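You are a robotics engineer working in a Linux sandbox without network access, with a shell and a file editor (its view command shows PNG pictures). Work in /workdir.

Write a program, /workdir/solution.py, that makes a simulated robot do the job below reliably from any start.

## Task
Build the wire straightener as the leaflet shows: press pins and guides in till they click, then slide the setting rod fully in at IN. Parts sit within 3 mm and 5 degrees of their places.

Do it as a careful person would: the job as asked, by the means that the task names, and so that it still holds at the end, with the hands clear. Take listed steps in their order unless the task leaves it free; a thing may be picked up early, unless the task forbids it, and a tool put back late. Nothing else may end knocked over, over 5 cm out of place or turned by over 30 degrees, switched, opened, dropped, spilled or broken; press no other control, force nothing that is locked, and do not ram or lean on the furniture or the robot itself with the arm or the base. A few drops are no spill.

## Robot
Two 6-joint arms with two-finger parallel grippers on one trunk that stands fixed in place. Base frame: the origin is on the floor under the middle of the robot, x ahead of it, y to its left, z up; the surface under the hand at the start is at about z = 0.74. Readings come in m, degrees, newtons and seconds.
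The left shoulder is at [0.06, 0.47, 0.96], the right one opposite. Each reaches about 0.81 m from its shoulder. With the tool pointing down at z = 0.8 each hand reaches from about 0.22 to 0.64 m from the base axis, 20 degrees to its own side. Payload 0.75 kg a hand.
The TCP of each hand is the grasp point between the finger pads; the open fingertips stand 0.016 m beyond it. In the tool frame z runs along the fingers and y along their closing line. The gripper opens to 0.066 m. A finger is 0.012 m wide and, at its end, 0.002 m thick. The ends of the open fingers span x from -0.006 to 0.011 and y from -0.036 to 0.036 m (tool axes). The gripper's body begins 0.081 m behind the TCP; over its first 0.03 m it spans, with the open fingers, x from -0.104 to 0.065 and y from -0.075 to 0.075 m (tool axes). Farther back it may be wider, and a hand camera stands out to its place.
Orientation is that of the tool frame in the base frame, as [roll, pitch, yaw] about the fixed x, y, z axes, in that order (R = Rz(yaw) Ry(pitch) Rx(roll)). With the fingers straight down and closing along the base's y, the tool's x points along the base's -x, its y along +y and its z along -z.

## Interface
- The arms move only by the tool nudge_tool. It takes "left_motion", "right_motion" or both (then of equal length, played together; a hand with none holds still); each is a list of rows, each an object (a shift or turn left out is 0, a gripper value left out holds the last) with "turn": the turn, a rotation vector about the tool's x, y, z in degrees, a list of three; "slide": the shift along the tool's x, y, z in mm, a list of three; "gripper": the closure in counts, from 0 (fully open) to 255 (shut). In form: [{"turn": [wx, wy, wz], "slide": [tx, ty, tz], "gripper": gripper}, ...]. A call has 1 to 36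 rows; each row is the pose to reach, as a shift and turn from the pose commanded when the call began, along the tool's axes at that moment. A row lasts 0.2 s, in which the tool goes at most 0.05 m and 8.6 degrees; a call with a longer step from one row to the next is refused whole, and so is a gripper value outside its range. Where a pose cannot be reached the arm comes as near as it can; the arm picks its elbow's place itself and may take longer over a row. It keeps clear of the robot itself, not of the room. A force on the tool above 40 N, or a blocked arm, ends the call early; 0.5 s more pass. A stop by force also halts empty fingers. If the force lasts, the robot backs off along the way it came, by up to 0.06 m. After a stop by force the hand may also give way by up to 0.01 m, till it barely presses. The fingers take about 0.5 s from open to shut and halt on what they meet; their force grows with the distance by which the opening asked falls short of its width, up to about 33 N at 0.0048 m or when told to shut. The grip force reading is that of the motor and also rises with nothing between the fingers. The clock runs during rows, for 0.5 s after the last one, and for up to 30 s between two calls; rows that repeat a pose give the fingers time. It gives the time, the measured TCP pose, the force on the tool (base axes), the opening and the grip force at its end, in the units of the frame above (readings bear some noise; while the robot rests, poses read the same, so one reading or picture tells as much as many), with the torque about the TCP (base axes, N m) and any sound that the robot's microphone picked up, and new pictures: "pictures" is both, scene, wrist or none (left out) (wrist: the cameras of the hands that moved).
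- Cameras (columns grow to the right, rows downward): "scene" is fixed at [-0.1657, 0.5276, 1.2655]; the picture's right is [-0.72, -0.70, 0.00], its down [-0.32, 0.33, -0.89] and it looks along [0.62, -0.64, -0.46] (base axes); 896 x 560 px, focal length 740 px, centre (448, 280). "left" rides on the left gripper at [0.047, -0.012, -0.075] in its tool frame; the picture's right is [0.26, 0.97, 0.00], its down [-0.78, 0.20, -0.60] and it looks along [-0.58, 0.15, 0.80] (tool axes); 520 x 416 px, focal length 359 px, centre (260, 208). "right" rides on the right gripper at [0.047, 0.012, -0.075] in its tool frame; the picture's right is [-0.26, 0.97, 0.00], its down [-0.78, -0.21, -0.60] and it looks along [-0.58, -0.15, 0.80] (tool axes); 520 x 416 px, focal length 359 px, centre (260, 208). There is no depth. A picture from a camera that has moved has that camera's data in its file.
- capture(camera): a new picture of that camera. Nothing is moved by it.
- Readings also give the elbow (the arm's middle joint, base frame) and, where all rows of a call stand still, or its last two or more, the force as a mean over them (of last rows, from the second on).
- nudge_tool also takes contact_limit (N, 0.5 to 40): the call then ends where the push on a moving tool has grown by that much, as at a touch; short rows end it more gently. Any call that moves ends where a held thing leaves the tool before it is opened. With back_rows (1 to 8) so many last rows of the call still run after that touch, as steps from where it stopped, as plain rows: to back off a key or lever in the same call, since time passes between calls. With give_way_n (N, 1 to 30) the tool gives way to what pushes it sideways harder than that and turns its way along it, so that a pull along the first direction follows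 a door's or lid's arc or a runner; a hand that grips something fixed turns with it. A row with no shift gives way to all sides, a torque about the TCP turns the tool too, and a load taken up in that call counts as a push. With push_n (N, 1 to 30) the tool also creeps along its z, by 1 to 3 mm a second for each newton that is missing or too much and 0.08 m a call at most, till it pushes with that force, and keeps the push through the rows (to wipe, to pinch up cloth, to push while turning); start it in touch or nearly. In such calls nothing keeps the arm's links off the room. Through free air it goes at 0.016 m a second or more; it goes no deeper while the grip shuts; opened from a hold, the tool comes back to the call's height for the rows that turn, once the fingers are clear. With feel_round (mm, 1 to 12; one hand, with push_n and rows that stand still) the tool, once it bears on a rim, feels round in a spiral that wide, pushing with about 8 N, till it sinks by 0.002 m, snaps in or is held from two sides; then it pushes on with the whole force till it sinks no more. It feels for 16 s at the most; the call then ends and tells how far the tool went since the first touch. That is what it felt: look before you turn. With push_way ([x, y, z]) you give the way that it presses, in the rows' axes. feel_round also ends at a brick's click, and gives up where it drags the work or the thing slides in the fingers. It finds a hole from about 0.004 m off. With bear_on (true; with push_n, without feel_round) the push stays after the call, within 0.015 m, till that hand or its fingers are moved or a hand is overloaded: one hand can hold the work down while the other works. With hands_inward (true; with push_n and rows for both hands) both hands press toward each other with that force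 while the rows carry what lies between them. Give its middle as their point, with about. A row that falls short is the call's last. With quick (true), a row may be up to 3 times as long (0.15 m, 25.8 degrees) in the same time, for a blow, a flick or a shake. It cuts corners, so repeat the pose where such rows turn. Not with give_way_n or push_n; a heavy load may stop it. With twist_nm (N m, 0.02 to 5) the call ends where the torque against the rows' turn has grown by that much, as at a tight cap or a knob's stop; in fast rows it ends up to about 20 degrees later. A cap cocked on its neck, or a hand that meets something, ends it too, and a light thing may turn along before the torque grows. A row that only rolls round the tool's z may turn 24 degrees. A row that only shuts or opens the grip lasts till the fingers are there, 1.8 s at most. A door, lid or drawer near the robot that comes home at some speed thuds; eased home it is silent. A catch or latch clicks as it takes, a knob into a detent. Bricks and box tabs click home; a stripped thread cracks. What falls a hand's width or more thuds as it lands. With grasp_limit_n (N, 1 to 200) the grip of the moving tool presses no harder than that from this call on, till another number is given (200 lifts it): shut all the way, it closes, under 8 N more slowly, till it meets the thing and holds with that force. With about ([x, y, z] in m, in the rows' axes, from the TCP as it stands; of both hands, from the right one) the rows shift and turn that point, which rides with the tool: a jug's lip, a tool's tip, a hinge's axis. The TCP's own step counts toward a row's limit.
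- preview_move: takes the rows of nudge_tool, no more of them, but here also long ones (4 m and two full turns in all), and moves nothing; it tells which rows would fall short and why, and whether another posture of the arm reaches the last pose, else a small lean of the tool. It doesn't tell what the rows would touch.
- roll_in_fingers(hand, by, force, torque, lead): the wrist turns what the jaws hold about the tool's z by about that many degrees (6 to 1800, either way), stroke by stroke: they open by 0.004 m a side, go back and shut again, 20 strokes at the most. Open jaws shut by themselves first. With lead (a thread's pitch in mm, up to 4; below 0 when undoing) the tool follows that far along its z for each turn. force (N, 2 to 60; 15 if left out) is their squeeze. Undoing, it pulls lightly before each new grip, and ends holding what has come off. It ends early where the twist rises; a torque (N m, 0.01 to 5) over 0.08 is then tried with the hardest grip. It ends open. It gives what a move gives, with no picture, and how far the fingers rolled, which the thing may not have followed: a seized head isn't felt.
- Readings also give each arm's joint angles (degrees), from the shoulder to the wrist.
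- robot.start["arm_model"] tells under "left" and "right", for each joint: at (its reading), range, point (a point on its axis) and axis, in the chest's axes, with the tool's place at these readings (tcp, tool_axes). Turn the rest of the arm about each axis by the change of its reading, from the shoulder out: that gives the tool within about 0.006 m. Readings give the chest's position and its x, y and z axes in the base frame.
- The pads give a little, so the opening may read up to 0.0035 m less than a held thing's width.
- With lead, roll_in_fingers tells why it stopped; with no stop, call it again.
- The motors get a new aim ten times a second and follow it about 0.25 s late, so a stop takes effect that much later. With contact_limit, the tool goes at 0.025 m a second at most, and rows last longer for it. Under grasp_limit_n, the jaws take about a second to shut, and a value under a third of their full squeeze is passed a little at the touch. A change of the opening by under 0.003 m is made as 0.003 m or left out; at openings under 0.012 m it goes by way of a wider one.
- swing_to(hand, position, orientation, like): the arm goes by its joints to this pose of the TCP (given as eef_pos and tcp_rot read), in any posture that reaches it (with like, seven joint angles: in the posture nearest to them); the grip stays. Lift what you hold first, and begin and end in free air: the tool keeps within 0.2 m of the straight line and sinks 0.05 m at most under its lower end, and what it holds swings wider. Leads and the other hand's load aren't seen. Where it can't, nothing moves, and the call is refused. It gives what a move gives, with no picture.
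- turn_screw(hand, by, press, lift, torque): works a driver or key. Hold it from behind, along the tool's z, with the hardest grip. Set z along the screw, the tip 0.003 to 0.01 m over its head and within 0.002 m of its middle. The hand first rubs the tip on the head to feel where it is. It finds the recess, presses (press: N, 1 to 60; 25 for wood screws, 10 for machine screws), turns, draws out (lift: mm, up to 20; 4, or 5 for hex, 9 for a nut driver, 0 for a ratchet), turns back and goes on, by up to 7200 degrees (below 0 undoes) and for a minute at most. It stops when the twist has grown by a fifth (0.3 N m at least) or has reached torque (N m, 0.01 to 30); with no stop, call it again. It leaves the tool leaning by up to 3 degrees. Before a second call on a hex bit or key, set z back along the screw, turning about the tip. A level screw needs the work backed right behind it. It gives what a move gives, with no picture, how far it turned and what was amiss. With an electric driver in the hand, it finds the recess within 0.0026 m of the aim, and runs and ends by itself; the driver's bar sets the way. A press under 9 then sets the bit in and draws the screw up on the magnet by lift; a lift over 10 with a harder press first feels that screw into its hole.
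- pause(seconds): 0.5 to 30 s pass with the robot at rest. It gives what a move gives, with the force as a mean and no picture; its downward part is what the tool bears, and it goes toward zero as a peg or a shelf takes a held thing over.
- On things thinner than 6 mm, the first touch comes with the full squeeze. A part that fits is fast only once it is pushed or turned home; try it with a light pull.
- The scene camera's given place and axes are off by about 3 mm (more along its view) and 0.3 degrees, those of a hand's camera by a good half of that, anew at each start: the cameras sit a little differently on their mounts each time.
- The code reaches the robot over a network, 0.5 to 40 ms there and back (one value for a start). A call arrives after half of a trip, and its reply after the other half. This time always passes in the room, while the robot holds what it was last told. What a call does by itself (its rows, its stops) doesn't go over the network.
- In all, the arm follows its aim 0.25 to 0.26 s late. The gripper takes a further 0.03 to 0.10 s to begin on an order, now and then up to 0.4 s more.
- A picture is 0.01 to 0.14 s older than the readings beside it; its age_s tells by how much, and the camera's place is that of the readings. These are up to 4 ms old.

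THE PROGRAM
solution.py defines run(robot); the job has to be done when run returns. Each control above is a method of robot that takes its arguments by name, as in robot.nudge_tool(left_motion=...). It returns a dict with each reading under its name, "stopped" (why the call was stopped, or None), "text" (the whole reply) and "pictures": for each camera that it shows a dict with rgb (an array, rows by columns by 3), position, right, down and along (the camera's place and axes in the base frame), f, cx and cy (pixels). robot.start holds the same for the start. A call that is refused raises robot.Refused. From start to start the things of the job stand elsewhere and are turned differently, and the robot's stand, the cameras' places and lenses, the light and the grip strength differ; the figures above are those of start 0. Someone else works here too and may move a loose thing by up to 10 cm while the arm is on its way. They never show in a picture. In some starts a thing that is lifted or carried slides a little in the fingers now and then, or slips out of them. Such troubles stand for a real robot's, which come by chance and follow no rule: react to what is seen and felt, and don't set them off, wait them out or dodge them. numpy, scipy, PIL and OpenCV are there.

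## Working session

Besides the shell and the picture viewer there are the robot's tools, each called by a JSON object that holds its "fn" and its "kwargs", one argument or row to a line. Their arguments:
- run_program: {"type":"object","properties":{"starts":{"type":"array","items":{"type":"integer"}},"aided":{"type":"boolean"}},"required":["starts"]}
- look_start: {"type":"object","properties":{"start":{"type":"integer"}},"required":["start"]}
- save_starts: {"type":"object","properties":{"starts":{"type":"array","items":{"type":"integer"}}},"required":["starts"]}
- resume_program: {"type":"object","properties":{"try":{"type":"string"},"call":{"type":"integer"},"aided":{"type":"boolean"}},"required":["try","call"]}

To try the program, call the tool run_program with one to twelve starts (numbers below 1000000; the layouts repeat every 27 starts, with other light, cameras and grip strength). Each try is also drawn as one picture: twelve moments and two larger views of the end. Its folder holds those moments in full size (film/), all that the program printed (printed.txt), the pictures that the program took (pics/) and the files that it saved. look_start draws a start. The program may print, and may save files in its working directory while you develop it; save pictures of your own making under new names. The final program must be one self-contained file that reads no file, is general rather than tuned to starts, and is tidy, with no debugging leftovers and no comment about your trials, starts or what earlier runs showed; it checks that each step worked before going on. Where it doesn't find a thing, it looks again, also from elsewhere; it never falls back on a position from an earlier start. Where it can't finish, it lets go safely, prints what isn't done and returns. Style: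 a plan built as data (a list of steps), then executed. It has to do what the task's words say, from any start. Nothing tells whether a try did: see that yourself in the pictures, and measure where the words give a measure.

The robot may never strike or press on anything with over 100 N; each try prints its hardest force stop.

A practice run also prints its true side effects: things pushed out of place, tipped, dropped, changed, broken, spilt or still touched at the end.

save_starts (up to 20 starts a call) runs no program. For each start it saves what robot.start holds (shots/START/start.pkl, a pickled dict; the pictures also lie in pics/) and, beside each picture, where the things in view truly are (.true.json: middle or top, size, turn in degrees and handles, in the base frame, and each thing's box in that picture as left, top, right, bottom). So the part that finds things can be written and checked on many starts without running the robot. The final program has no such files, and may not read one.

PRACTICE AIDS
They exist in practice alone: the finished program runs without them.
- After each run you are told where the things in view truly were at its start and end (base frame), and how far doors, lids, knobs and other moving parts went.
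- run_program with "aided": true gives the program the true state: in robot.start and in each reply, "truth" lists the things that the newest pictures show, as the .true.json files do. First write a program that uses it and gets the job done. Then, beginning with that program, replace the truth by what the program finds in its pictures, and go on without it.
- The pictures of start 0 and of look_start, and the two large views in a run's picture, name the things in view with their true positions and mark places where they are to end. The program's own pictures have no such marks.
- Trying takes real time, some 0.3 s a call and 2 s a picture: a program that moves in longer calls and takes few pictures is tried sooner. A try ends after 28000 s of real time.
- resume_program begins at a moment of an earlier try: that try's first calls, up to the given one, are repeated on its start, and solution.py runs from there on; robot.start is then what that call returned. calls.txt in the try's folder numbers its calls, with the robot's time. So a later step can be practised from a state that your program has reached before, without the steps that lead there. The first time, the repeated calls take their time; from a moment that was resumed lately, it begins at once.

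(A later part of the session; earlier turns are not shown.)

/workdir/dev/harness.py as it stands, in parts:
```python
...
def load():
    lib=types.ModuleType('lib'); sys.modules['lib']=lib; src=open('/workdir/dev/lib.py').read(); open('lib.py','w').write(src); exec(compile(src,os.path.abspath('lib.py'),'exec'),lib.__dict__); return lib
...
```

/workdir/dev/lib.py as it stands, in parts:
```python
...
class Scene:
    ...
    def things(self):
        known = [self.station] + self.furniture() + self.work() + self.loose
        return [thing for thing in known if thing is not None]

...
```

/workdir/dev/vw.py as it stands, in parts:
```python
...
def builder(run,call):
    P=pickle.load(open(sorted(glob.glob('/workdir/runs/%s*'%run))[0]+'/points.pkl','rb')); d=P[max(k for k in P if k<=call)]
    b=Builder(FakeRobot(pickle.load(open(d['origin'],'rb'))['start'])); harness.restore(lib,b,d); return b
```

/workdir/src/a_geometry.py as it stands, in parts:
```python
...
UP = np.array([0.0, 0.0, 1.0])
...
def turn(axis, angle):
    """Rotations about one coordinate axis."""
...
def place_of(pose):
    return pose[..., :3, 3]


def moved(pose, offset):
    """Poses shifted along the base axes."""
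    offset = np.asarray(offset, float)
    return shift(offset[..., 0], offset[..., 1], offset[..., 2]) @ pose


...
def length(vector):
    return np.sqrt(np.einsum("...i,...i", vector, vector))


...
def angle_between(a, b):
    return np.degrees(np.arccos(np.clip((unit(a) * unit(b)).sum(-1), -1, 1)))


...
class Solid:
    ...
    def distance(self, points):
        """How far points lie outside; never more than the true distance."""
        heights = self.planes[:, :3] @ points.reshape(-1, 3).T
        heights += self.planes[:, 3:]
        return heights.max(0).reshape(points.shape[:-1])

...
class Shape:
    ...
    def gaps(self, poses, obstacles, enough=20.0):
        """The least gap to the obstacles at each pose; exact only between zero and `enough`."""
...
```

```bash
cd /workdir && cat src/f_motion*; cat src/b_arm*
```

```text
# ------------------------------------------------------------------ motion

REST = np.array([0.0, 1.0, 0.35, 0.0, 0.1, 0.0])       # a joint rests this far past its command
DRAG = np.array([0.13, 0.8, 0.35, 0.22, 0.22, 0.25])   # and trails by this much when it moves
STIFFNESS = np.array([1.5, 4.7, 5.0, 0.175, 2.0, 0.18])    # N m per degree
MOST_TRIM = np.maximum(1.5 / STIFFNESS, 0.5)
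MOST_PULL = 28.0
SHOULDER = np.eye(6)[1]
ROW_SHIFT, ROW_TURN, CALL_ROWS = 48.0, 8.3, 36


def strides(poses):
    """The share of the longest allowed row that each step between poses takes."""
    steps = untwist(invert(poses[:-1]) @ poses[1:])
    return np.maximum(length(steps[:, :3]) / ROW_SHIFT, length(steps[:, 3:]) / ROW_TURN)


def resampled(path, places):
    """Postures at fractional places along a list of postures."""
    return np.stack([np.interp(places, np.arange(len(path)), column) for column in np.transpose(path)], -1)


def densely(path, count=12):
    return resampled(path, np.linspace(0, len(path) - 1, count * (len(path) - 1) + 1))


def yielding(arm, point, force):
    """How far the joints fall behind their commands while a point of the tool exerts a force."""
    return force @ arm.speeds(point) * np.degrees(0.001) / STIFFNESS


class Rig:
    """The robot's controls, driven by joint angles with their sag and friction allowed for."""

    def __init__(self, robot):
        self.robot = robot
        self.arms = [Arm(hand, robot.start) for hand in ("left", "right")]
        self.working = self.arms[0]   # the arm that moved last
        self.clicks = 0               # of parts going home, less those of parts coming out again
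        self.note(robot.start)

    def hear(self, reply):
        sounds = " ".join(text for text in reply.get("text", "").splitlines() if text.startswith("heard"))
        self.clicks += sounds.count("snap") - sounds.count("pop")
        return reply

    def note(self, reply):
        self.hear(reply)
        self.reply = reply  #DBG
        for arm in self.arms:
            arm.joints = arm.nominal_joints(read_pose(reply, arm.hand))
            arm.opening = 1000.0 * reply[arm.hand + "_gripper_width"]
        return reply

    def call(self, control, **arguments):
        try:
            return self.note(control(**arguments))
        except self.robot.Refused as refusal:
            raise Setback(str(refusal)) from refusal

    def swing(self, arm, q):
        """Goes through free air to a posture, which also makes the command known again."""
        pose = arm.nominal(q - REST)
        angles = Rotation.from_matrix(pose[:3, :3]).as_euler("xyz", degrees=True)
        self.call(self.robot.swing_to, hand=arm.hand, position=(place_of(pose) / 1000.0).tolist(),
                  orientation=angles.tolist(), like=np.insert(q - REST, 2, 0.0).tolist())
        arm.command, arm.reckoned = q - REST, 0

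    def resync(self, arm):
        """Sets the command anew where it may have drifted from what was reckoned."""
        if arm.reckoned > 8:
            with suppress(Setback):
                self.swing(arm, arm.joints)

    def play(self, arm, commands, opening=None, picture=False):
        """Sends joint commands, one to a row."""
        self.working = arm
        for first in range(0, len(commands), CALL_ROWS):
            chunk = commands[first:first + CALL_ROWS]
            steps = untwist(invert(arm.nominal(arm.command)) @ arm.nominal(chunk))
            rows = [{"slide": step[:3].tolist(), "turn": step[3:].tolist()} for step in steps]
            if opening is not None:
                for row in rows:
                    row["gripper"] = int(round(255 * np.clip(1 - opening / OPEN, 0, 1)))
            pictures = "wrist" if picture and first + CALL_ROWS >= len(commands) else "none"
            reply = self.call(self.robot.nudge_tool, pictures=pictures, **{arm.hand + "_motion": rows})
            if reply["stopped"] or "out of reach" in reply["text"]:
                arm.command, arm.reckoned = arm.joints.copy(), np.inf
                raise Setback(reply["stopped"] or "the %s arm fell short" % arm.hand)
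            arm.command, arm.reckoned = chunk[-1].copy(), arm.reckoned + 1
        return reply

    def steer(self, arm, commands, pace=1.0, rests=0, **options):
        """Plays a way of joint commands, starting and ending gently."""
        if np.isnan(commands).any():
            raise Setback("out of reach")
        way = densely(np.vstack([arm.command, commands]), 8)
        along = np.concatenate([[0], np.cumsum(strides(arm.nominal(way)) + 1e-6)])
        count = int(np.ceil(along[-1] / (0.95 * pace) + 0.8))
        speeds = np.minimum(1.0, 0.6 * np.minimum(np.arange(count) + 1, count - np.arange(count)))
        places = np.interp(np.cumsum(speeds) / speeds.sum() * along[-1], along, np.arange(len(way)))
        return self.play(arm, resampled(way, np.append(places, [len(way)] * rests)), **options)

    def follow(self, arm, path, trim=0.0, **options):
        """Moves along a list of postures."""
        way = densely(np.vstack([arm.joints, path]), 4)
        direction = np.clip(np.diff(way, axis=0) * 4 / 0.3, -1, 1)
        return self.steer(arm, way[1:] - REST + DRAG * direction + trim, **options)

    def glide(self, arm, pose, pace=0.3, **options):
        """Moves the tool along a straight line."""
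        start = arm.tool()
        path = arm.joints_for(start @ twist(np.linspace(0.25, 1, 4)[:, None] * untwist(invert(start) @ pose)))
        return self.follow(arm, path, pace=pace, **options)

    def track(self, arm, poses, trim=0.0):
        """Glides from pose to pose, making up on each leg for what the last one missed; gives that trim."""
        for pose in poses:
            self.glide(arm, pose, 0.15, trim=trim)
            trim = np.clip(trim + 0.6 * (arm.joints_for(pose) - arm.joints), -MOST_TRIM - 0.6 * SHOULDER, MOST_TRIM)
            log('    track', (invert(pose) @ arm.tool() @ shift(3, 0, 10))[:3, 3] - [3, 0, 10], trim, self.reply[arm.hand + '_ft_force'])  #DBG
        return trim

    def creep(self, arm, change):
        """Turns joints by small angles, first taking up the play that their friction leaves."""
        lag, edge = arm.joints - arm.command - REST, -DRAG * np.sign(change)
        step = np.where(lag * edge > 0, change, change + lag - 0.7 * edge)
        self.steer(arm, arm.command + np.where(change == 0, 0.0, step))

    def settle(self, arm, pose, point, tolerance, rounds=4):
        """Corrects till a point of the tool is within a tolerance of its goal; gives the miss in tool axes."""
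        for left in range(rounds, -1, -1):
            miss = carry(invert(pose), arm.point(point)[None])[0] - point
            log('    settle', miss)  #DBG
            if not left or (abs(miss) < tolerance).all() or length(miss) > 9.0:
                return miss
            change = arm.joints_for(pose) - arm.joints
            self.creep(arm, change * (abs(change) * np.maximum(length(arm.speeds(point).T), 0.5) > 0.4))

    def hover(self, arm, pose, point):
        """Goes to the posture for a pose, with the shoulder holding a point of the tool a little above it."""
        q = arm.joints_for(pose)
        q[1] += 10.0 / arm.speeds(point)[Z, 1]
        self.follow(arm, q[None], pace=0.15)

    def aim(self, arm, pose, point, tolerance):
        """Brings a hovering point of the tool onto the arc along which the shoulder lowers it to its goal."""
        for _ in range(12):
            speeds = arm.speeds(point)
            arc = speeds[:, 1] / speeds[Z, 1]
            miss = carry(pose, point[None])[0] - arm.point(point)
            level, aside = (speeds - np.outer(arc, speeds[Z]))[:2], (miss - arc * miss[Z])[:2]
            change = (arm.joints_for(pose) - arm.joints) * (1 - SHOULDER)
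            log('    aim', aside, '%.1f %.1f' % (miss[Z], abs(change).max()))  #DBG
            if miss[Z] > -1.8:
                change = SHOULDER * (5.0 + miss[Z]) / speeds[Z, 1]
            elif length(aside) > 2.5 or abs(change).max() > 1.8:
                change[1] = max(0.0, 4.0 + miss[Z] - speeds[Z] @ change) / speeds[Z, 1]
            elif length(aside) > tolerance:
                effort, change = np.array([3, 0, 3, 1, 1]), np.zeros(6)
                pair = min(([3, 4], [0, 4], [2, 3], [0, 2]),
                           key=lambda pair: length(np.linalg.lstsq(level[:, pair], aside)[0] * effort[pair]))
                change[pair] = np.linalg.lstsq(level[:, pair], aside)[0]
            else:
                return
            self.creep(arm, change * (abs(change) * np.maximum(length(speeds.T), 1.0) > 0.25))

    def sink(self, arm, point, height):
        """Lowers a point of the tool by the shoulder alone, till it is down to a height or bears lightly."""
        command = arm.joints - REST
        command[1] = max(command[1], arm.command[1])
        for _ in range(18):
            self.play(arm, command + np.outer([0.11, 0.22], SHOULDER))
            command = arm.command
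            left, lag = arm.point(point)[Z] - height, command[1] + REST[1] - DRAG[1] - arm.joints[1]
            log('    sink %.1f lag %.2f' % (left, lag))  #DBG
            if left < 0.0 or lag > (0.2 if left < 5.0 else 0.5):
                break

    def push(self, arm, pose, point, force):
        """Presses down with a point of the tool, which is held up at about the given pose."""
        q, lower = arm.joints_for(moved(pose, np.outer([0, -8], UP)))
        friction = 0.8 * DRAG * np.clip((lower - q) / 0.4, -1, 1)
        self.steer(arm, q - REST + yielding(arm, point, -force * UP) + friction, pace=0.2)

    def bear_down(self, arm, pose, point, depth, forces):
        """Takes a point of the tool straight down from a pose, harder as it stalls; gives how far it sank.

        Ends at the depth, at a click, or where the point slides off to one side.
        """
        start, clicks, forces = carry(pose, point[None])[0], self.clicks, list(forces)
        gone = arm.point(point) - start
        while forces and 0.5 - gone[Z] < depth and length(gone[:2]) < 6.0 and self.clicks == clicks:
            self.push(arm, moved(pose, max(gone[Z] - 3.0, -depth) * UP), point, forces[0])
            before, gone = gone, arm.point(point) - start
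            log('    bear', forces[0], gone, self.reply[arm.hand + '_ft_force'])  #DBG
            if before[Z] - gone[Z] < 0.8:
                forces.pop(0)
        return -gone[Z]

    def drag(self, arm, poses, point):
        """Draws something heavy along level poses, pulling harder while it trails; tells whether it came along."""
        goals = carry(poses, point[None])[:, 0]
        way = unit(goals[-1] - arm.point(point))
        pull = 5.0 * way
        for q, goal in zip(arm.joints_for(poses), goals):
            while length(pull) < MOST_PULL:
                self.follow(arm, q[None], yielding(arm, point, pull), pace=0.15)
                miss = (goal - arm.point(point)) * [1, 1, 0]
                log('    drag', miss, pull, self.reply[arm.hand + '_ft_force'], q - arm.joints, '%.1f' % (goal - arm.point(point))[Z])  #DBG
                pull = pull + 0.2 * miss
                if miss @ way < 5.0:
                    break
        return length(pull) < MOST_PULL

    def relax(self, arm):
        """Takes the strain out of the joints, so that the hand stays put when it lets go."""
        self.steer(arm, arm.joints - REST + 0.3 * DRAG * SHOULDER)

    def grip(self, arm, opening):
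        """Opens or shuts the fingers and waits for them."""
        if abs(arm.opening - opening) > 1.5:
            self.play(arm, arm.command[None], opening)

    def capture(self, camera):
        return self.hear(self.robot.capture(camera=camera))

    def hand_view(self, arm, reply=None):
        """The picture of a hand's camera, from a reply or taken anew."""
        reply = reply or self.capture(arm.hand)
        return self.framed(View(reply["pictures"][arm.hand], arm.camera(), arm))

    def scene_view(self, pose, reply=None):
        reply = reply or self.capture("scene")
        return self.framed(View(reply["pictures"]["scene"], pose))

    def framed(self, view):
        for arm in self.arms:
            solids = arm.solids()
            view.blockers += solids[:4] if arm is view.arm else solids
        return view


# ------------------------------------------------------------------ the arms

OPEN = 66.0
JOINT_RANGE = np.array([[-60, 110], [-60, 68], [24, 150], [-125, 125], [14, 118], [-170, 170]])
ERROR_SPREAD = np.array([0.6, 0.8, 0.8, 2.5, 2.5, 2.5,       # joint zeros
                         5.0, 5.0, 5.0, 0.5, 0.5, 0.5,       # the arm's foot
                         1.6, 1.6, 1.6, 0.25, 0.25, 0.25])   # the camera's mount
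BENCH_MIDDLE = shift(480.0, 0.0, BENCH)
TRUNK = box((-200, 183), (-700, 700), (600, 858))   # the robot keeps its arms out of here

# Sections of a finger from its tip back: z, lowest and highest x, inner and outer y.
FINGER = np.array([[16, -2, 8.5, 0, 2.5], [0, -7, 11.5, 0.5, 9], [-35, -22, 19, 2.5, 25],
                   [-50, -31, 28, 3, 29], [-76, -31, 28, 3, 29]])


def finger_piece(side, zs):
    """A stretch of one finger of the shut hand."""
    x0, x1, y0, y1 = (np.interp(np.negative(zs), -FINGER[:, 0], FINGER[:, k]) for k in range(1, 5))
    points = np.array([np.stack([x, side * y, zs], -1)
                       for x, y in ((x0, y0), (x1, y0), (x0, y1), (x1, y1), ((x0 + x1) / 2, y1))])
    return Shape(points.reshape(-1, 3), [Solid(points[:4, [0, len(zs) // 2, -1]].reshape(-1, 3))])


FINGERS = {side: [finger_piece(side, zs) for zs in ((16, 12, 8, 4, 0, -6, -13), (-13, -22, -35, -50, -62, -76))]
           for side in (1, -1)}


def read_pose(reply, hand):
    pose = shift(*(1000.0 * np.array(reply[hand + "_eef_pos"])))
    pose[:3, :3] = Rotation.from_euler("xyz", reply[hand + "_tcp_rot"], degrees=True).as_matrix()
    return pose


def given_camera(picture):
    pose = shift(*(1000.0 * np.array(picture["position"])))
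    axes = np.stack([picture["right"], picture["down"], picture["along"]], -1)
    pose[:3, :3] = Rotation.from_matrix(axes).as_matrix()
    return pose


def lattice(xs, ys, zs):
    return np.stack(combinations(xs, ys, zs), -1).astype(float)


class Arm:
    """Kinematics and shape of one arm, with the errors that calibration finds."""

    def __init__(self, hand, start):
        self.hand = hand
        self.sign = 1 if hand == "right" else -1
        model = start["arm_model"][hand]
        points = 1000.0 * np.array(model["point"])
        self.shoulder = points[1] + 1000.0 * np.array(start["chest position"])
        upper = points[3] - points[1]
        self.upper = length(upper)
        self.crook = angle_between(upper, UP) - model["at"][1]
        self.fore = length(points[5] - points[3])
        self.reach = length(1000.0 * np.array(model["tcp"]) - points[5])
        self.mount = invert(read_pose(start, hand)) @ given_camera(start["pictures"][hand])
        self.errors = np.zeros(18)
        near, far = sorted([-2 * self.sign, 30 * self.sign])
        self.body = [box((-35, 26), (-76, 76), (-112, -74)),
                     Solid([[x, y, z] for y in (near, far) for x, z in
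                            ((20, -82), (20, -90), (51, -71), (65, -84), (50, -98))]),
                     Solid([[x, y, z] for y in (-25, 25) for x, z in
                            ((-35, -105), (-35, -130), (-94, -87), (-110, -116), (-70, -137))]),
                     box((-42, 25), (-25, 25), (-200, -112))]
        self.body_shape = Shape(np.vstack([lattice((-35, 26), np.linspace(-76, 76, 9), (-74, -112)),
                                           lattice((-94, -65), (-25, -8, 8, 25), (-87,)),
                                           lattice((51,), np.linspace(near, far, 3), (-71,)),
                                           *[solid.corners for solid in self.body[1:3]]]), self.body[:3])
        self.joints = np.zeros(6)
        self.command = np.zeros(6)
        self.reckoned = np.inf   # over how many calls the command has been reckoned since it was last known
        self.opening = OPEN

    def frames(self, q):
        """Frames of the upper arm, the forearm and the tool for joint angles."""
        waist = shift(*self.shoulder) @ turn(Z, self.sign * q[..., 0])
        upper = waist @ turn(Y, q[..., 1] + self.crook)
        fore = upper @ shift(z=self.upper) @ turn(Y, q[..., 2] - self.crook)
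        wrist = fore @ shift(z=self.fore) @ turn(Z, self.sign * q[..., 3]) @ turn(Y, q[..., 4])
        return upper, fore, wrist @ turn(Z, self.sign * q[..., 5]) @ shift(z=self.reach)

    def nominal(self, q):
        """The tool pose that the robot reads at these joint angles."""
        return self.frames(q)[2]

    def nominal_joints(self, pose):
        """Joint angles for poses as the robot reads them; NaN where out of reach."""
        wrist = place_of(pose) - self.reach * pose[..., :3, Z] - self.shoulder
        cosine = ((wrist ** 2).sum(-1) - self.upper ** 2 - self.fore ** 2) / (2 * self.upper * self.fore)
        bend = np.arccos(np.where(abs(cosine) <= 1, cosine, np.nan))
        lean = np.degrees(np.arctan2(length(wrist[..., :2]), wrist[..., 2])
                          - np.arctan2(self.fore * np.sin(bend), self.upper + self.fore * cosine))
        bend = np.degrees(bend)
        rest = invert(turn(Z, heading(wrist)) @ turn(Y, lean + bend)) @ pose
        return np.stack([self.sign * heading(wrist), lean - self.crook, bend + self.crook,
                         self.sign * heading(rest[..., :3, Z]),
                         np.degrees(np.arccos(np.clip(rest[..., 2, 2], -1, 1))),
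                         self.sign * np.degrees(np.arctan2(rest[..., 2, 1], -rest[..., 2, 0]))], -1)

    @staticmethod
    def foot(errors):
        return BENCH_MIDDLE @ twist(errors[..., 6:12]) @ invert(BENCH_MIDDLE)

    def tool(self, q=None, errors=None):
        """Where the tool truly is at these readings."""
        q = self.joints if q is None else q
        errors = self.errors if errors is None else errors
        return self.foot(errors) @ self.nominal(q + errors[..., :6])

    def camera(self, q=None, errors=None):
        errors = self.errors if errors is None else errors
        return self.tool(q, errors) @ self.lens(errors)

    def lens(self, errors=None):
        """The camera's pose in the tool frame."""
        return self.mount @ twist((self.errors if errors is None else errors)[..., 12:])

    def joints_for(self, pose):
        """Readings at which the tool truly has these poses."""
        return self.nominal_joints(invert(self.foot(self.errors)) @ pose) - self.errors[:6]

    @staticmethod
    def leeway(q):
        """Degrees left to the nearest end of the working range; negative beyond it."""
        room = np.minimum(q - JOINT_RANGE[:, 0], JOINT_RANGE[:, 1] - q).min(-1)
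        return np.nan_to_num(room, nan=-99.0)

    def jacobian(self, q):  #DBG
        """Tool motion (mm and degrees, base axes) per degree of each joint."""  #DBG
        poses = self.tool(q + 0.01 * np.vstack([np.zeros(6), np.eye(6)]))  #DBG
        turns = untwist(poses[1:] @ invert(poses[0]))[:, 3:]  #DBG
        return np.hstack([place_of(poses[1:]) - place_of(poses[0]), turns]).T / 0.01  #DBG
  #DBG
    def point(self, point):
        """Where a point of the tool frame is now."""
        return carry(self.tool(), point[None])[0]

    def speeds(self, point):
        """How far each joint moves a point of the tool frame per degree."""
        places = carry(self.tool(self.joints + 0.01 * np.vstack([np.zeros(6), np.eye(6)])), point[None])[:, 0]
        return (places[1:] - places[0]).T / 0.01

    def fingers(self, opening):
        """The fingers as solids in the tool frame."""
        return [solid.at(shift(y=side * opening / 2))
                for side, pieces in FINGERS.items() for piece in pieces for solid in piece.solids]

    def gaps(self, poses, opening, obstacles, enough=20.0):
        """The least gap between the hand and the obstacles at each tool pose."""
        gaps = enough
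        for side, pieces in FINGERS.items():
            for piece in pieces:
                gaps = piece.gaps(poses @ shift(y=side * opening / 2), obstacles, gaps)
        return self.body_shape.gaps(poses, obstacles, gaps + 4.0) - 4.0

    def can_take(self, q, leeway=0.0):
        """Which postures are in range, and keep the hand off the forearm and the wrist off the trunk."""
        fine = self.leeway(q) >= leeway
        _, fore, tool = self.frames(q[fine])
        corners = carry(invert(fore) @ tool, self.body[2].corners)
        fine[fine] = (((length(corners[..., :2]) > 50) | (corners[..., Z] > self.fore + 20)).all(-1)
                      & (TRUNK.distance(place_of(tool) - self.reach * tool[:, :3, Z]) > 30.0))
        return fine

    def forearm(self, q):
        """Points on the axes of the forearm and the wrist."""
        _, fore, tool = self.frames(q + self.errors[:6])
        return np.concatenate([carry(fore, np.outer([0.4, 0.7, 1.0], self.fore * UP)),
                               carry(tool, -140.0 * UP[None])], -2)

    def solids(self, q=None):
        """The whole arm as solids in the base frame."""
        q = self.joints if q is None else q
        upper, fore, _ = self.frames(q + self.errors[:6])
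        tool = self.tool(q)
        return ([solid.at(tool) for solid in self.fingers(self.opening) + self.body]
                + [LINK.at(upper), LINK.at(fore)])


LINK = box((-45, 45), (-45, 45), (-30, 335))
```

```bash
cd /workdir && cat dev/ga.py dev/gd.py dev/gs.py dev/gb.py dev/p1.py dev/vw.py dev/sm.py dev/sol_whole.py dev/mv.sh; ls runs | sed 's/_.*//' | uniq -c | tail -14
```

```text
from vw import *
import re
np.set_printoptions(precision=1,suppress=True,linewidth=200)
out=[]
for d in sorted(glob.glob('/workdir/runs/02[235]_*')):
    run=d.split('/')[-1]; ms=open(d+'/log.txt').read().split('\nMOVE ')[1:]; CC=pickle.load(open(d+'/calls.pkl','rb')); P=pickle.load(open(d+'/points.pkl','rb'))
    b=Builder(FakeRobot(pickle.load(open(next(iter(P.values()))['origin'],'rb'))['start']))
    for k,m in enumerate(ms,1):
        pre=re.split('SETBACK|gripped',m)[0]; st=[np.array([float(x) for x in s.split()]) for s in re.findall(r'settle \[(.*?)\]',pre)]
        if not st: continue
        call=int(re.search(r'#\d+ c(\d+)',m)[1]); hand=m.split()[1]; harness.restore(lib,b,P[max(c for c in P if c<=call)]); arm=b.arms[hand=='right']
        C=[x for x in CC if call<x[-1]<call+6 and x[0]==hand and x[2]=='follow']
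        if len(C)<3: continue
        tool=arm.tool(C[2][5])@shift(*-st[0])
        op=re.search(r'gripped \S+ of \S+ from (\S+)',m.split('SETBACK')[0]); op=float(op[1]) if op else 29.6
        p=np.array([float(x) for x in re.findall(r'-?\d+\.?\d*',m.split(']')[0])]); th=min(b.scene.loose,key=lambda t:length(t.place-p))
        rf=np.array([float(x) for x in re.search(r'refit \w+ \[(.*?)\]',m)[1].split()]); th.pose=moved(th.pose,p+rf-th.place)
        out.append((run,k,m.split()[0],st,tool,op,th,b.scene,arm.errors.copy(),hand))
pickle.dump(out,open('/workdir/dbg/grasps.pkl','wb')); print(len(out))
from vw import *
np.set_printoptions(precision=1,suppress=True,linewidth=200)
G=pickle.load(open('/workdir/dbg/grasps.pkl','rb')); b=builder('025_start1016',900)
S=np.arange(24,0,-3.0)
for run,k,name,st,tool,op,th,sc,err,hand in G:
    arm=b.arms[hand=='right']; arm.errors=err
    obs=[s for t in sc.things() if t is not th for s in t.solids if s.distance(place_of(tool))<150]
    g=arm.gaps(tool@shift(z=-S),op,obs,6.0)
    if g[:-1].min()<2.5 or st[0][2]<-3 or length(st[0])>5.5: print(run,k,name,'miss',st[0],'gaps',g,'tilt %.0f'%angle_between(tool[:3,2],-UP))
import re,glob,numpy as np,sys,pickle
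rows=[]
for f in sorted(glob.glob('/workdir/runs/02[0-9]_*/log.txt')+glob.glob('/workdir/runs/01[5-9]_*/log.txt')):
    L=open(f).read().split('\nMOVE ')[1:]
    for k,m in enumerate(L):
        h=m.split('\n')[0]; v=[float(x) for x in re.findall(r'-?\d+\.?\d*',h.split(']')[0])]
        g=re.search(r'gripped (\S+) of (\S+) from (\S+) \[(.*?)\]',m); pre=m[:g.start()] if g else m.split('SETBACK')[0]
        st=[[float(x) for x in s.split()] for s in re.findall(r'settle \[(.*?)\]',pre)]
        rf=re.search(r'refit \w+ \[(.*?)\] (\S+) (\d+)',m)
        sb=re.search(r'SETBACK \w+ (.*)',m)
        rows.append(dict(run=f.split('/')[-2],k=k+1,name=h.split()[0],p=v,worth=float(re.search(r'worth (\S+)',h)[1]),tilt=float(re.search(r'tilt (\S+)',h)[1]),st=st,g=g and [float(g[i]) for i in (1,2,3)],sb=sb and sb[1][:40],rf=rf and (float(rf[2]),int(rf[3])),final='final' in h))
print(len(rows))
for r in rows:
    big=r['st'] and (len(r['st'])>=4 or np.linalg.norm(r['st'][0])>5)
    if (r['sb'] and 'fingers' in r['sb']) or big: print(r['run'],r['k'],r['name'],r['p'],r['worth'],r['tilt'],r['rf'],r['st'][:1],r['st'][-1:],len(r['st']),r['g'],r['sb'])
from vw import *
import re
np.set_printoptions(precision=1,suppress=True,linewidth=200)
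cases=[('022_start17',14),('022_start17',15),('022_start17',16),('022_start17',17),('022_start17',18),('023_start125',15),('025_start1016',15),('023_start111',18),('021_start2',10),('021_start2',15),('021_start2',22),('023_start110',21),('022_start18',16),('023_start116',17),('025_start1018',3),('025_start1011',3),('024_start108',4)]
for run,k in cases:
    d=sorted(glob.glob('/workdir/runs/%s*'%run))[0]; m=open(d+'/log.txt').read().split('\nMOVE ')[k]
    call=int(re.search(r'#\d+ c(\d+)',m)[1]); hand=m.split()[1]
    b=builder(run,call); arm=b.arms[hand=='right']
    C=[x for x in pickle.load(open(d+'/calls.pkl','rb')) if call<x[-1]<call+14 and x[0]==hand]
    op=re.search(r'gripped \S+ of \S+ from (\S+)',m.split('SETBACK')[0]); op=float(op[1]) if op else 29.6
    p=np.array([float(x) for x in re.findall(r'-?\d+\.?\d*',m.split(']')[0])])
    print('==',run,k,m.split('\n')[0],op)
    cs=[x for x in C if x[2]=='creep']; i=[j for j,x in enumerate(C) if x[2]=='creep']
    for x in [C[i[0]-1],C[i[-1]]] if i else []:
        T=arm.tool(x[5]); out=[]
        for th in b.scene.things():
            if th.model in KIT and length(th.place-p)<8: continue
            for s in th.solids:
                for side,pcs in FINGERS.items():
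                    for j,pc in enumerate(pcs):
                        g=pc.gaps((T@shift(y=side*op/2))[None],[s],9.0)[0]
                        if g<7:
                            P=pc.points+[0,side*op/2,0]; dd=s.distance(carry(T,P)); out.append((round(g,1),th.model.name,'f%+d'%side,P[dd.argmin()].round(0).tolist(),round(dd.min(),1)))
                g=arm.body_shape.gaps(T[None],[s],14.0)[0]
                if g<13: P=arm.body_shape.points; out.append((round(g,1),th.model.name,'body',P[s.distance(carry(T,P)).argmin()].tolist()))
        print('   z',100*T[:3,2],'y',100*T[:3,1],'F',x[7],[tuple(float(v) if isinstance(v,np.floating) else v for v in o) for o in sorted(out)[:3]])
from mp import *
import sys
def way_ok(b,arm,goal,opening,load=None):
    if np.isnan(goal).any(): return False
    q0=arm.joints.copy(); ob=b.obstacles(arm); arm.opening=opening; ok=route(arm,goal,ob,load) is not None
    if not ok: pickle.dump((arm.hand,q0,goal,ob,opening,load,arm.errors),open('../dbg/route_%d.pkl'%(time.time()*1000%1e8),'wb'))
    arm.joints=goal.copy(); return ok
posts=[]; lib.LOG.append(lambda *a:posts.append(a[0].split()) if 'post' in a[0] else 0)
def sim(k):
    b,_=loadmap(k,False,Builder); sc=b.scene; pl=b.planner; out=[]; t0=time.time(); b.done.add(PLAN[0]); n=Counter()
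    def do(m,seat):
        star="*"*(pl.least==NO)+"T"*(pl.margin<0); arm=m.arm; tool=m.thing.pose@m.approach; o=b.other(arm); s=''
        if abs(o.joints-PARKED).max()>5 and not way_ok(b,o,PARKED,o.opening): s+='!park'
        arm.opening=min(OPEN,m.width+24)
        if not way_ok(b,arm,b.standoff(arm,tool),arm.opening): s+='!to'
        sc.forget(m.thing); b.hold=h=Hold(arm,Thing(m.thing.model,m.held),m.width); arm.opening=m.width; arm.joints=arm.joints_for(moved(tool,LIFT*UP))
        try:
            if m.stop is None: b.face(pl.way_into(seat),seat.lift); g=sc.bed.pose@seat.pose@shift(z=seat.way[-1] if seat is WIRE_PATH else seat.depth); hh=18; end=sc.bed.pose@seat.pose
            else: b.face([(m.stop,)]); g=end=m.stop; hh=LIFT
            if not way_ok(b,arm,arm.joints_for(moved(h.tool_for(g),hh*UP)),m.width,h.shape): s+='!carry'
            if m.stop is None:
                def tr(a,g,**k): a.joints=g.copy(); return 1
                b.travel=tr; b.rig.grip=lambda *a:None; o.opening=OPEN; P=sc.bed.pose@seat.pose; del posts[:]
                if seat is WIRE_PATH:
                    b.watch_rod(sc.bed.pose[:3,Y]); r1=unit((place_of(invert(P)@o.camera()))[:2]); b.watch_rod(np.cross(sc.bed.pose[:3,0],place_of(o.camera())-sc.bed.place)); s+='<%.0f>'%angle_between(r1,place_of(invert(P)@o.camera())[:2])
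                else:
                    last=h.tool_for(P@shift(z=seat.way[0])); b.post(o,carry(g@shift(z=5.),seat.model.core[::3]),[*arm.joints_for(np.array([moved(h.tool_for(g),5*UP),last])),b.standoff(arm,moved(last,10*UP))],lambda r:length(np.cross(r,unit(place_of(h.tool_for(g)@arm.lens()-g)))))
                s+='!post' if parked(o) else '' if float(posts[0][2])*float(posts[0][4])>.45 else '[%s %s %s]'%tuple(posts[0][2:7:2])
            arm.opening=m.width+12; arm.joints=b.standoff(arm,moved(h.tool_for(end),10*UP))
        except Setback as e: s+='!face'; end=m.stop if m.stop is not None else sc.bed.pose@seat.pose
        if not parked(o) and not way_ok(b,o,PARKED,OPEN): s+='!unpost'
        b.hold=None; t=Thing(m.thing.model,end)
        out.append('%s%s%s%.0f/%.0f%s'%(t.model.name[:2] if t.model is ROD else t.model.name[0],arm.hand[0].upper(),('' if m.stop is None else '>')+star,angle_between(tool[:3,2],-UP),m.worth,s))
        if m.stop is None:
            sc.fitted[seat]=t; sc.seated.add(seat)
            if t.model in(PIN,GUIDE,ROD):
                t.pose=end@shift(z=seat.way[0])
                try:
                    a,T,_=pl.presser(seat); out[-1]+='p%s%.0f'%(a.hand[0],angle_between(T[:3,2],-UP))
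                    if a is not arm: way_ok(b,arm,PARKED,arm.opening)
                    a.opening=36.
                    if not way_ok(b,a,b.standoff(a,T),36.): out[-1]+='!pr'
                except Setback: out[-1]+='!press'
                t.pose=end
        else: sc.loose.append(t)
    while b.pending(PLAN):
        step,goal=b.pending(PLAN)[0]; n[goal]+=1
        try:
            if n[goal]>12: raise Setback('loop')
            if step.action is Builder.confirm: b.done.add(goal); continue
            if goal is PLAN[1]:
                m=pl.clearing()
                if m: out.append('clear:'); do(m,None)
                else: b.done.add(goal)
                continue
            if goal.model in(GUIDE,ROD):
                pl.least,pl.margin=CHOOSY; out.append('(%.1f)'%max(w.max() for w in pl.seatings(goal).values()))
                h=pl.awkward(goal,sc.bed.pose) and pl.haul()
                if h: sc.move_bed(h[1][-1]); out.append('H%s%.0f'%(h[0].arm.hand[0],heading(sc.bed.pose[:3,0]))); continue
            do(pl.plan(goal),goal)
        except Setback as s:
            out.append('!!%s!!'%(s.args[0],)); b.done.add(goal)
            if isinstance(goal,Seat):
                L=[t for t in sc.loose if t.model is goal.model]; L and sc.forget(L[0]); sc.fitted[goal]=Thing(goal.model,sc.bed.pose@goal.pose)
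    print(k,'%.0fs'%(time.time()-t0),sum('>' in o for o in out),' '.join(out),flush=True)
if __name__=='__main__':
    if 'rod' in sys.argv: sys.argv.remove('rod'); del PLAN[2:5]; Planner.awkward=lambda *a:False
    for k in list(map(int,sys.argv[1:])) or maps(): sim(k)
from mp import *
import harness,lib
def rec(run,n): return pickle.load(open(sorted(glob.glob('/workdir/runs/%s*'%run))[0]+'/ov/%04d.pkl'%n,'rb'))
def getview(run,n):
    tag,jpg,uv,ok,c,d=rec(run,n); v=View(dict(rgb=cv2.imdecode(jpg,1)[...,::-1],f=d['f'],cx=d['c'][0]+.5,cy=d['c'][1]+.5),d['cam'])
    v.blockers=[Solid(a.astype(float),b.astype(float)) for a,b in d['blockers']]; v.joints=d['joints']; v.d=d; return v
def builder(run,call):
    P=pickle.load(open(sorted(glob.glob('/workdir/runs/%s*'%run))[0]+'/points.pkl','rb')); d=P[max(k for k in P if k<=call)]
    b=Builder(FakeRobot(pickle.load(open(d['origin'],'rb'))['start'])); harness.restore(lib,b,d); return b
import sys,glob,re
# one token per move: part, hand, landings, outcome
for d in sorted(glob.glob('/workdir/runs/%s*'%sys.argv[1]),key=lambda s:int(s.split('start')[-1])):
    out=[]; k=0
    for l in open(d+'/log.txt'):
        w=l.split()
        if not w: continue
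        if w[0]=='MOVE': k+=1; out.append('\n  ' *0+' %d:%s%s%s@%s'%(k,'R' if w[1]=='rod' else w[1][0],w[2][0].upper(),'' if 'final' in l else '>',w[-1]))
        elif w[0]=='HAUL': k+=1; out.append(' %d:HAUL'%k)
        elif w[0]=='LANDED': out.append('.')
        elif w[0]=='SUNK': out.append('s%.0f'%float(w[1]))
        elif w[0]=='PRESSED': out.append('P')
        elif 'heard: snap' in l: out.append('*')
        elif 'heard: pop' in l: out.append('(pop)')
        elif '[heard:' in l: out.append('(%s)'%l.split('heard:')[1].strip(' ]\n'))
        elif w[0]=='SETBACK': out.append('!<%s>'%('Missing' if w[1]=='Missing' else ' '.join(w[2:])[:38].replace('the ','')))
        elif w[0] in('GAVE','Traceback','END'): out.append(' '+l.strip())
    print(d.split('/')[-1],''.join(out))
import sys; sys.path.insert(0,'/workdir/dev')
import harness
def run(robot):
    L=harness.load(); st=harness.attach(L,robot); L.Builder=lambda robot:st.b
    harness.guarded(st,lambda:L.run(robot))
#!/bin/bash
# mv.sh RUN n [exclude]: the log of the n-th move
awk -v n=$2 '/^MOVE|^HAUL/{k++} k==n{print}' /workdir/runs/$1/log.txt | grep -vE "${3:-track|settle}" | sed -E 's/\[ +/[/g; s/  +/ /g; s/\. /.0 /g' | awk '/^ #/{printf "%s",$1; next} /^ (aim|sink|bear|track|settle)/{ if($1==p){$1=""; printf " |%s",$0} else {p=$1; printf "\n%s",$0}; next} {p=""; printf "\n%s ",$0}' | cut -c1-${4:-420}; echo
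      2 013
      1 014
      1 015
      6 016
      4 017
      4 018
      5 019
      9 020
      6 021
     10 022
     10 023
      1 024
     10 025
     10 026
```

```bash
cd /workdir/dev && export OMP_NUM_THREADS=1 && cat > ge.py <<'E'
from vw import *
np.set_printoptions(precision=1,suppress=True,linewidth=220)
G=pickle.load(open('/workdir/dbg/grasps.pkl','rb')); b=builder('025_start1016',900)
S=np.array([24,18,12,9,6,3.]); A=np.array([0,-15,15,-30,30,-45,45,-60,60])
ch=0
for run,k,name,st,tool,op,th,sc,err,hand in G:
    arm=b.arms[hand=='right']; arm.errors=err
    obs=[s for t in sc.things() if t is not th for s in t.solids if s.distance(place_of(tool))<150]
    D=np.vstack([-(tool@turn(Y,A))[:,:3,Z],UP])
    P=moved(tool,(S[None,:,None]*D[:,None]).reshape(-1,3))
    g=arm.gaps(P,op,obs,6.0).reshape(len(D),-1); own=arm.gaps(P,op,th.solids,6.0).reshape(len(D),-1)
    g0=arm.gaps(tool[None],op,obs,6.0)[0]; o0=arm.gaps(tool[None],op,th.solids,6.0)[0]
    if g[0,:-1].min()<3 or own[0].min()<min(o0-0.5,3) or st[0][2]<-3 or length(st[0])>5.5:
        ch+=1; print(run[:14],k,name,'miss',st[0],'tilt %.0f'%angle_between(tool[:3,2],-UP),'g0 %.1f %.1f'%(g0,o0),g.min(1),own.min(1))
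print(ch,len(G))
E
python ge.py; sed -n 1,218p ../src/a_geometry.py | grep -n -A22 "class Shape"
```

```text
022_start15 5 bush miss [ 2.4 -2.4 -0. ] tilt 35 g0 -1.4 5.0 [  0.3   0.6  -0.2   1.1  -2.8   1.   -6.8   0.2 -10.4   1.2] [5.  5.  4.8 5.1 4.8 5.  4.8 4.8 4.9 4. ]
022_start15 7 roller miss [-0.2 -0.8 -0.9] tilt 41 g0 -0.6 6.0 [ 0.4 -1.4  1.1 -3.4  1.8 -5.4  2.3 -5.   2.2  2.4] [6. 6. 6. 6. 6. 6. 6. 6. 6. 6.]
022_start15 11 roller miss [ 1.7  1.4 -0.6] tilt 46 g0 -0.9 6.0 [ 0.  -1.4  1.1 -6.   2.  -7.8  2.1 -7.   2.   2.1] [6. 6. 6. 6. 6. 6. 6. 6. 6. 6.]
022_start17 8 roller miss [ 0.   1.5 -0.1] tilt 1 g0 0.1 6.0 [ 2.8  2.8  1.7  2.5  0.1  2.2 -3.3  1.6 -5.8  2.9] [6. 6. 6. 6. 6. 6. 6. 6. 6. 6.]
022_start17 14 pin miss [-0.5  2.1 -6.1] tilt 29 g0 3.1 6.0 [ 5.4  4.4  6.   1.3  6.  -2.5  5.9 -5.5  5.6  6. ] [6. 6. 6. 6. 6. 6. 6. 6. 6. 6.]
022_start17 15 pin miss [ 1.1 -2.9 -6.4] tilt 44 g0 0.3 3.5 [ 1.6  0.4  2.  -1.1  2.2 -4.7  2.2 -5.5  2.5  2.4] [3.5 3.5 3.5 3.6 3.6 3.6 3.6 3.6 3.5 0.6]
022_start17 16 pin miss [-1.4  3.4 -7.8] tilt 38 g0 0.4 0.9 [ 1.4  1.7  0.5  1.9 -2.   2.4 -6.3  2.9 -4.8  2. ] [ 0.8  0.8  0.8  0.8  0.8  0.8  0.7  0.8  0.8 -0.5]
022_start17 17 pin miss [-1.4  2.  -4.9] tilt 34 g0 0.7 3.6 [ 1.2  1.9  0.6  2.2 -1.6  2.1 -5.6  2.6 -7.4  2.2] [3.7 3.7 3.7 3.8 3.7 3.8 3.7 3.6 3.7 1.3]
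022_start18 14 pin miss [ 0.2 -0.3  0.2] tilt 46 g0 2.2 6.0 [ 3.   1.8  4.1 -1.5  5.1 -5.9  5.2 -6.5  5.1  5.2] [6. 6. 6. 6. 6. 6. 6. 6. 6. 6.]
022_start18 16 pin miss [ 0.4 -1.1 -3.9] tilt 11 g0 0.4 3.8 [ 1.2  0.4  2.  -2.3  2.4 -4.8  2.5 -6.7  2.8  1.2] [3.8 3.9 3.8 3.9 3.8 3.8 3.8 3.8 3.8 2.2]
022_start21 9 roller miss [0.  0.5 0.4] tilt 31 g0 -0.1 6.0 [ 1.9  1.3  2.7  0.6  2.9 -3.5  2.8 -6.8  2.5  2.9] [6. 6. 6. 6. 6. 6. 6. 6. 6. 6.]
022_start23 5 bush miss [-0.4  0.1  1. ] tilt 34 g0 1.8 5.9 [ 1.4  0.9  2.1 -1.8  2.9 -4.7  3.6 -8.   4.4  3. ] [5.7 5.8 5.8 5.9 5.8 6.  5.8 6.  6.  6. ]
022_start23 7 roller miss [-0.6 -0.7  0.5] tilt 42 g0 -0.1 6.0 [ 0.6 -1.1  1.2 -5.6  2.  -7.2  2.8 -4.9  2.8  2.6] [6. 6. 6. 6. 6. 6. 6. 6. 6. 6.]
022_start23 16 pin miss [ 2.1 -0.9  2.1] tilt 64 g0 3.7 6.0 [-2.4 -6.1  2.4 -7.1  3.5 -6.1  3.6 -8.   4.4  4.6] [6. 6. 6. 6. 6. 6. 6. 6. 6. 6.]
022_start24 15 pin miss [-0.9  1.2 -4.6] tilt 40 g0 6.0 6.0 [6. 6. 6. 6. 6. 6. 6. 6. 6. 6.] [6. 6. 6. 6. 6. 6. 6. 6. 6. 6.]
022_start26 14 pin miss [-0.3 -0.6  0.9] tilt 26 g0 2.3 4.9 [ 2.1  1.   3.2 -0.3  3.8 -4.8  4.3 -8.1  4.7  3.2] [4.7 4.7 4.7 4.8 4.8 4.9 4.8 4.9 4.7 3.3]
022_start31 9 roller miss [ 1.2 -0.3  0.5] tilt 46 g0 0.5 6.0 [ 2.6 -1.1  3.1 -6.5  3.4 -7.2  3.5 -6.3  2.8  3.5] [6. 6. 6. 6. 6. 6. 6. 6. 6. 6.]
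023_start108 11 roller miss [ 0.7 -0.1 -0. ] tilt 32 g0 0.3 5.0 [ 1.7  0.7  2.4 -1.4  3.2 -6.4  3.3 -7.2  3.   3.3] [5.  5.  5.  5.  5.  4.9 4.9 4.9 4.9 4.9]
023_start108 20 guide miss [-0.5  0.7  0. ] tilt 54 g0 0.3 5.6 [ 1.5 -0.1  2.3 -1.9  2.7 -3.2  3.  -9.2  3.1  3.1] [5.7 5.5 5.6 5.4 5.7 5.5 5.7 5.5 5.7 5.7]
023_start109 5 bush miss [ 0.7 -3.3 -0.3] tilt 45 g0 0.6 6.0 [ 0.3 -1.   0.9 -2.5  1.2 -6.4  1.3 -7.9  1.3  1.3] [6. 6. 6. 6. 6. 6. 6. 6. 6. 6.]
023_start109 12 pin miss [ 2.9 -1.4  4.6] tilt 37 g0 6.0 6.0 [6. 6. 6. 6. 6. 6. 6. 6. 6. 6.] [6. 6. 6. 6. 6. 6. 6. 6. 6. 6.]
023_start109 15 pin miss [1.6 0.9 0.4] tilt 28 g0 4.1 5.8 [ 2.6 -1.7  4.4 -5.1  5.6 -7.2  6.  -8.1  6.   5.5] [5.5 5.5 5.5 5.5 5.5 5.6 5.6 5.7 5.5 5.5]
023_start110 21 pin miss [-2.  -2.  -3.4] tilt 39 g0 -0.6 3.8 [ 1.5  0.4  1.7 -2.8  1.5 -4.   1.1 -7.   0.6  2.4] [ 3.7  3.7  3.7  3.6  3.7  3.6  3.7  3.7  3.7 -1. ]
023_start110 25 guide miss [ 1.6 -2.2 -2.8] tilt 3 g0 0.1 1.7 [ 1.6  2.4  0.9  2.7 -0.5  2.3 -2.8  2.3 -4.5  1.8] [1.7 1.7 1.7 1.7 1.7 1.7 1.7 1.7 1.7 1.8]
023_start111 18 guide miss [-3.6  5.3 -6.1] tilt 43 g0 1.3 5.6 [ 1.  -0.1  1.4 -5.   1.7 -4.4  1.8 -4.   2.5  1.8] [5.5 5.4 5.6 5.4 5.6 5.3 5.6 5.3 5.4 5.6]
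023_start115 5 bush miss [-0.4  1.  -0. ] tilt 32 g0 1.1 6.0 [ 2.5  3.7  1.5  4.1 -2.2  4.  -4.9  3.8 -7.2  4.1] [6. 6. 6. 6. 6. 6. 6. 6. 6. 6.]
023_start115 9 roller miss [-0.2 -0.4  0.4] tilt 31 g0 0.2 4.0 [ 1.6  0.8  2.3 -0.7  2.8 -3.7  2.6 -6.5  2.7  2.8] [3.9 3.9 3.9 3.9 3.9 3.9 4.  3.9 3.9 3.8]
023_start115 23 guide miss [-0.4  1.  -1.4] tilt 46 g0 -1.4 0.3 [ 0.7  0.   1.2 -0.7  1.5 -2.   1.6 -7.8  1.5  1.6] [0.4 0.2 0.2 0.4 0.2 0.4 0.2 0.4 0.2 0.3]
023_start116 5 bush miss [ 0.5  0.3 -0.1] tilt 35 g0 1.3 5.1 [ 1.   0.4  1.3 -0.6  1.9 -2.8  2.7 -6.4  3.4  2.2] [4.9 5.  5.  5.  5.  5.  5.  5.  5.  4.9]
023_start116 8 roller miss [ 0.5 -0.   0. ] tilt 22 g0 0.3 6.0 [ 1.9  1.2  2.6 -1.2  3.2 -4.2  3.  -4.4  2.6  2.9] [6. 6. 6. 6. 6. 6. 6. 6. 6. 6.]
023_start116 17 guide miss [-0.6  0.8 -3.8] tilt 29 g0 -0.4 2.6 [ 1.4  1.9  0.8  2.4 -0.4  2.5 -3.   2.2 -6.9  2.3] [2.4 2.4 2.4 2.4 2.5 2.3 2.6 2.3 2.5 2.6]
023_start125 15 pin miss [ 0.6 -2.7 -5.1] tilt 43 g0 -0.9 3.4 [ 0.1 -0.6  0.7 -1.9  1.4 -5.1  1.9 -6.5  1.7  1.1] [3.3 3.2 3.2 3.2 3.3 3.3 3.4 3.3 3.4 0.6]
023_start125 17 pin miss [1.6 1.5 0.1] tilt 60 g0 0.8 5.8 [ 1.9  1.8  1.8  0.6  2.1 -2.2  2.5 -5.2  2.8  2.8] [5.7 5.7 5.8 5.8 5.6 4.3 5.6 2.8 5.6 5.5]
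023_start125 22 guide miss [ 1.2 -1.5  0.7] tilt 34 g0 0.8 6.0 [ 1.6  1.8  1.4  1.9  0.9 -1.6  0.8 -4.2  0.8  0.8] [6. 6. 6. 6. 6. 6. 6. 6. 6. 6.]
023_start128 8 roller miss [-0.8 -0.3 -0.7] tilt 36 g0 0.1 4.9 [ 0.8 -0.3  1.6 -3.5  2.  -7.2  2.9 -7.2  2.8  2.5] [4.8 4.8 4.8 4.8 4.9 4.9 5.  4.8 5.  4.9]
025_start1000 5 bush miss [-0.5 -0.7  0. ] tilt 46 g0 -1.9 5.1 [-0.8 -0.9 -0.9 -3.3 -0.6 -7.3 -0.1 -7.3  0.1 -0.1] [4.8 4.9 4.9 4.9 4.9 5.  5.  5.  5.  5. ]
025_start1000 16 pin miss [ 2.2 -0.6 -0.7] tilt 29 g0 4.0 5.8 [ 2.8 -1.5  4.5 -4.8  6.  -7.   6.  -7.8  6.   6. ] [5.4 5.4 5.4 5.5 5.5 5.5 5.5 5.6 5.5 5.5]
025_start1003 18 guide miss [-0.5  2.4 -1.5] tilt 44 g0 -0.5 6.0 [ 1.6  0.6  2.1 -2.8  2.4 -6.7  2.5 -5.8  2.4  2.5] [6. 6. 6. 6. 6. 6. 6. 6. 6. 6.]
025_start1005 10 roller miss [-1.  -1.9  1.2] tilt 36 g0 0.7 6.0 [ 2.8  3.5  2.1  3.7  0.2  3.7 -3.4  3.5 -5.3  3.7] [6. 6. 6. 6. 6. 6. 6. 6. 6. 6.]
025_start1008 5 bush miss [ 1.2 -0.3 -2.5] tilt 5 g0 0.8 4.4 [ 1.1  1.8  0.3  2.5 -0.6  1.  -1.9 -3.7 -3.   0.8] [4.  4.  4.  4.1 4.  4.  4.  4.1 4.1 4. ]
025_start1008 11 roller miss [ 0.8 -0.2  0.7] tilt 31 g0 1.4 6.0 [ 1.5  0.6  2.2 -1.8  2.9 -3.3  3.6 -7.9  4.   2.9] [6. 6. 6. 6. 6. 6. 6. 6. 6. 6.]
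025_start1008 16 pin miss [ 0.8  0.3 -0.5] tilt 20 g0 1.5 3.7 [ 2.2  3.7  0.7  4.5 -1.1  4.2 -3.6  3.8 -5.7  4.4] [3.6 3.6 3.6 3.6 3.6 3.6 3.6 3.6 3.7 3.6]
025_start1009 22 guide miss [ 0.7  1.8 -1. ] tilt 28 g0 -0.6 2.6 [ 0.7  1.4 -0.2  2.4 -1.4  2.2 -5.7  1.9 -6.9  2.4] [2.5 2.5 2.5 2.5 2.5 2.5 2.4 2.6 2.6 2.6]
025_start1010 7 roller miss [-0.  -0.1 -1.7] tilt 46 g0 0.6 6.0 [ 2.3  0.2  2.8 -4.7  3.1 -7.1  3.3 -5.9  3.2  3.3] [6. 6. 6. 6. 6. 6. 6. 6. 6. 6.]
025_start1010 19 guide miss [ 0.2 -1.2 -0.9] tilt 29 g0 -0.6 -0.1 [ 2.   2.3  1.5  2.3  0.3  2.2 -2.5  1.9 -3.7  2.4] [ 0.8  0.5  1.   0.2  1.1 -0.2  1.2 -0.9  1.2 -0.2]
025_start1011 1 roller miss [0.5 0.1 0.7] tilt 46 g0 2.2 6.0 [ 1.2 -0.2  1.7 -3.9  2.4 -7.4  3.2 -7.7  3.9  3.3] [5.9 5.9 5.9 6.  5.9 5.9 6.  5.8 6.  5.9]
025_start1011 3 bush miss [-0.6  1.2 -3.5] tilt 27 g0 6.0 6.0 [6. 6. 6. 6. 6. 6. 6. 6. 6. 6.] [6. 6. 6. 6. 6. 6. 6. 6. 6. 6.]
025_start1011 9 roller miss [-0.2 -0.2 -0.5] tilt 41 g0 1.1 6.0 [ 1.7 -0.9  2.1 -4.   2.4 -5.1  2.4 -5.3  2.3  2.4] [6. 6. 6. 6. 6. 6. 6. 6. 6. 6.]
025_start1013 4 bush miss [ 0.4  0.5 -0.5] tilt 40 g0 0.7 5.1 [ 0.7  0.2  1.4 -1.4  2.1 -3.2  2.9 -7.5  3.5  2.7] [4.9 4.9 4.9 5.  5.  5.  5.  5.  5.  5. ]
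025_start1016 14 pin miss [ 0.   2.  -4.2] tilt 29 g0 3.6 6.0 [ 4.9  3.9  5.5  0.6  6.  -2.2  6.  -5.5  6.   6. ] [6. 6. 6. 6. 6. 6. 6. 6. 6. 6.]
025_start1016 15 pin miss [-2.3 -5.7 -2.3] tilt 48 g0 -0.8 3.6 [ 0.9 -0.1  1.4 -2.2  1.9 -6.2  2.  -6.5  1.9  2. ] [3.4 3.4 3.3 3.4 3.4 3.3 3.5 3.5 3.5 1. ]
025_start1018 3 bush miss [ 1.8  0.8 -5.6] tilt 20 g0 6.0 6.0 [6. 6. 6. 6. 6. 6. 6. 6. 6. 6.] [6. 6. 6. 6. 6. 6. 6. 6. 6. 6.]
52 650
172:class Shape:
173-    """Solids that move together, with points on their surface."""
174-
175-    def __init__(self, points, solids):
176-        self.points, self.solids = points, solids
177-        self.centre = (points.min(0) + points.max(0)) / 2
178-        self.radius = length(points - self.centre).max()
179-
180-    def gaps(self, poses, obstacles, enough=20.0):
181-        """The least gap to the obstacles at each pose; exact only between zero and `enough`."""
182-        gaps = np.full(len(poses), 1.0) * enough
183-        if not len(poses):
184-            return gaps
185-        middles = carry(poses, self.centre[None])[:, 0]
186-        middle = middles.mean(0)
187-        reach = length(middles - middle).max() + self.radius + gaps.max()
188-        for obstacle in obstacles:
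189-            if obstacle.distance(middle) < reach:
190-                near = np.flatnonzero((obstacle.distance(middles) < self.radius + gaps) & (gaps > -3))
191-                points = (poses[near, :3, :3].reshape(-1, 3) @ self.points.T).reshape(len(near), 3, len(self.points))
192-                gap = obstacle.distance(np.moveaxis(points + poses[near, :3, 3:], 2, 0)).min(0)
193-                close = (gap < gaps[near] + 8) & (gap > -3)
194-                if obstacle.radius < 100 and close.any():
```

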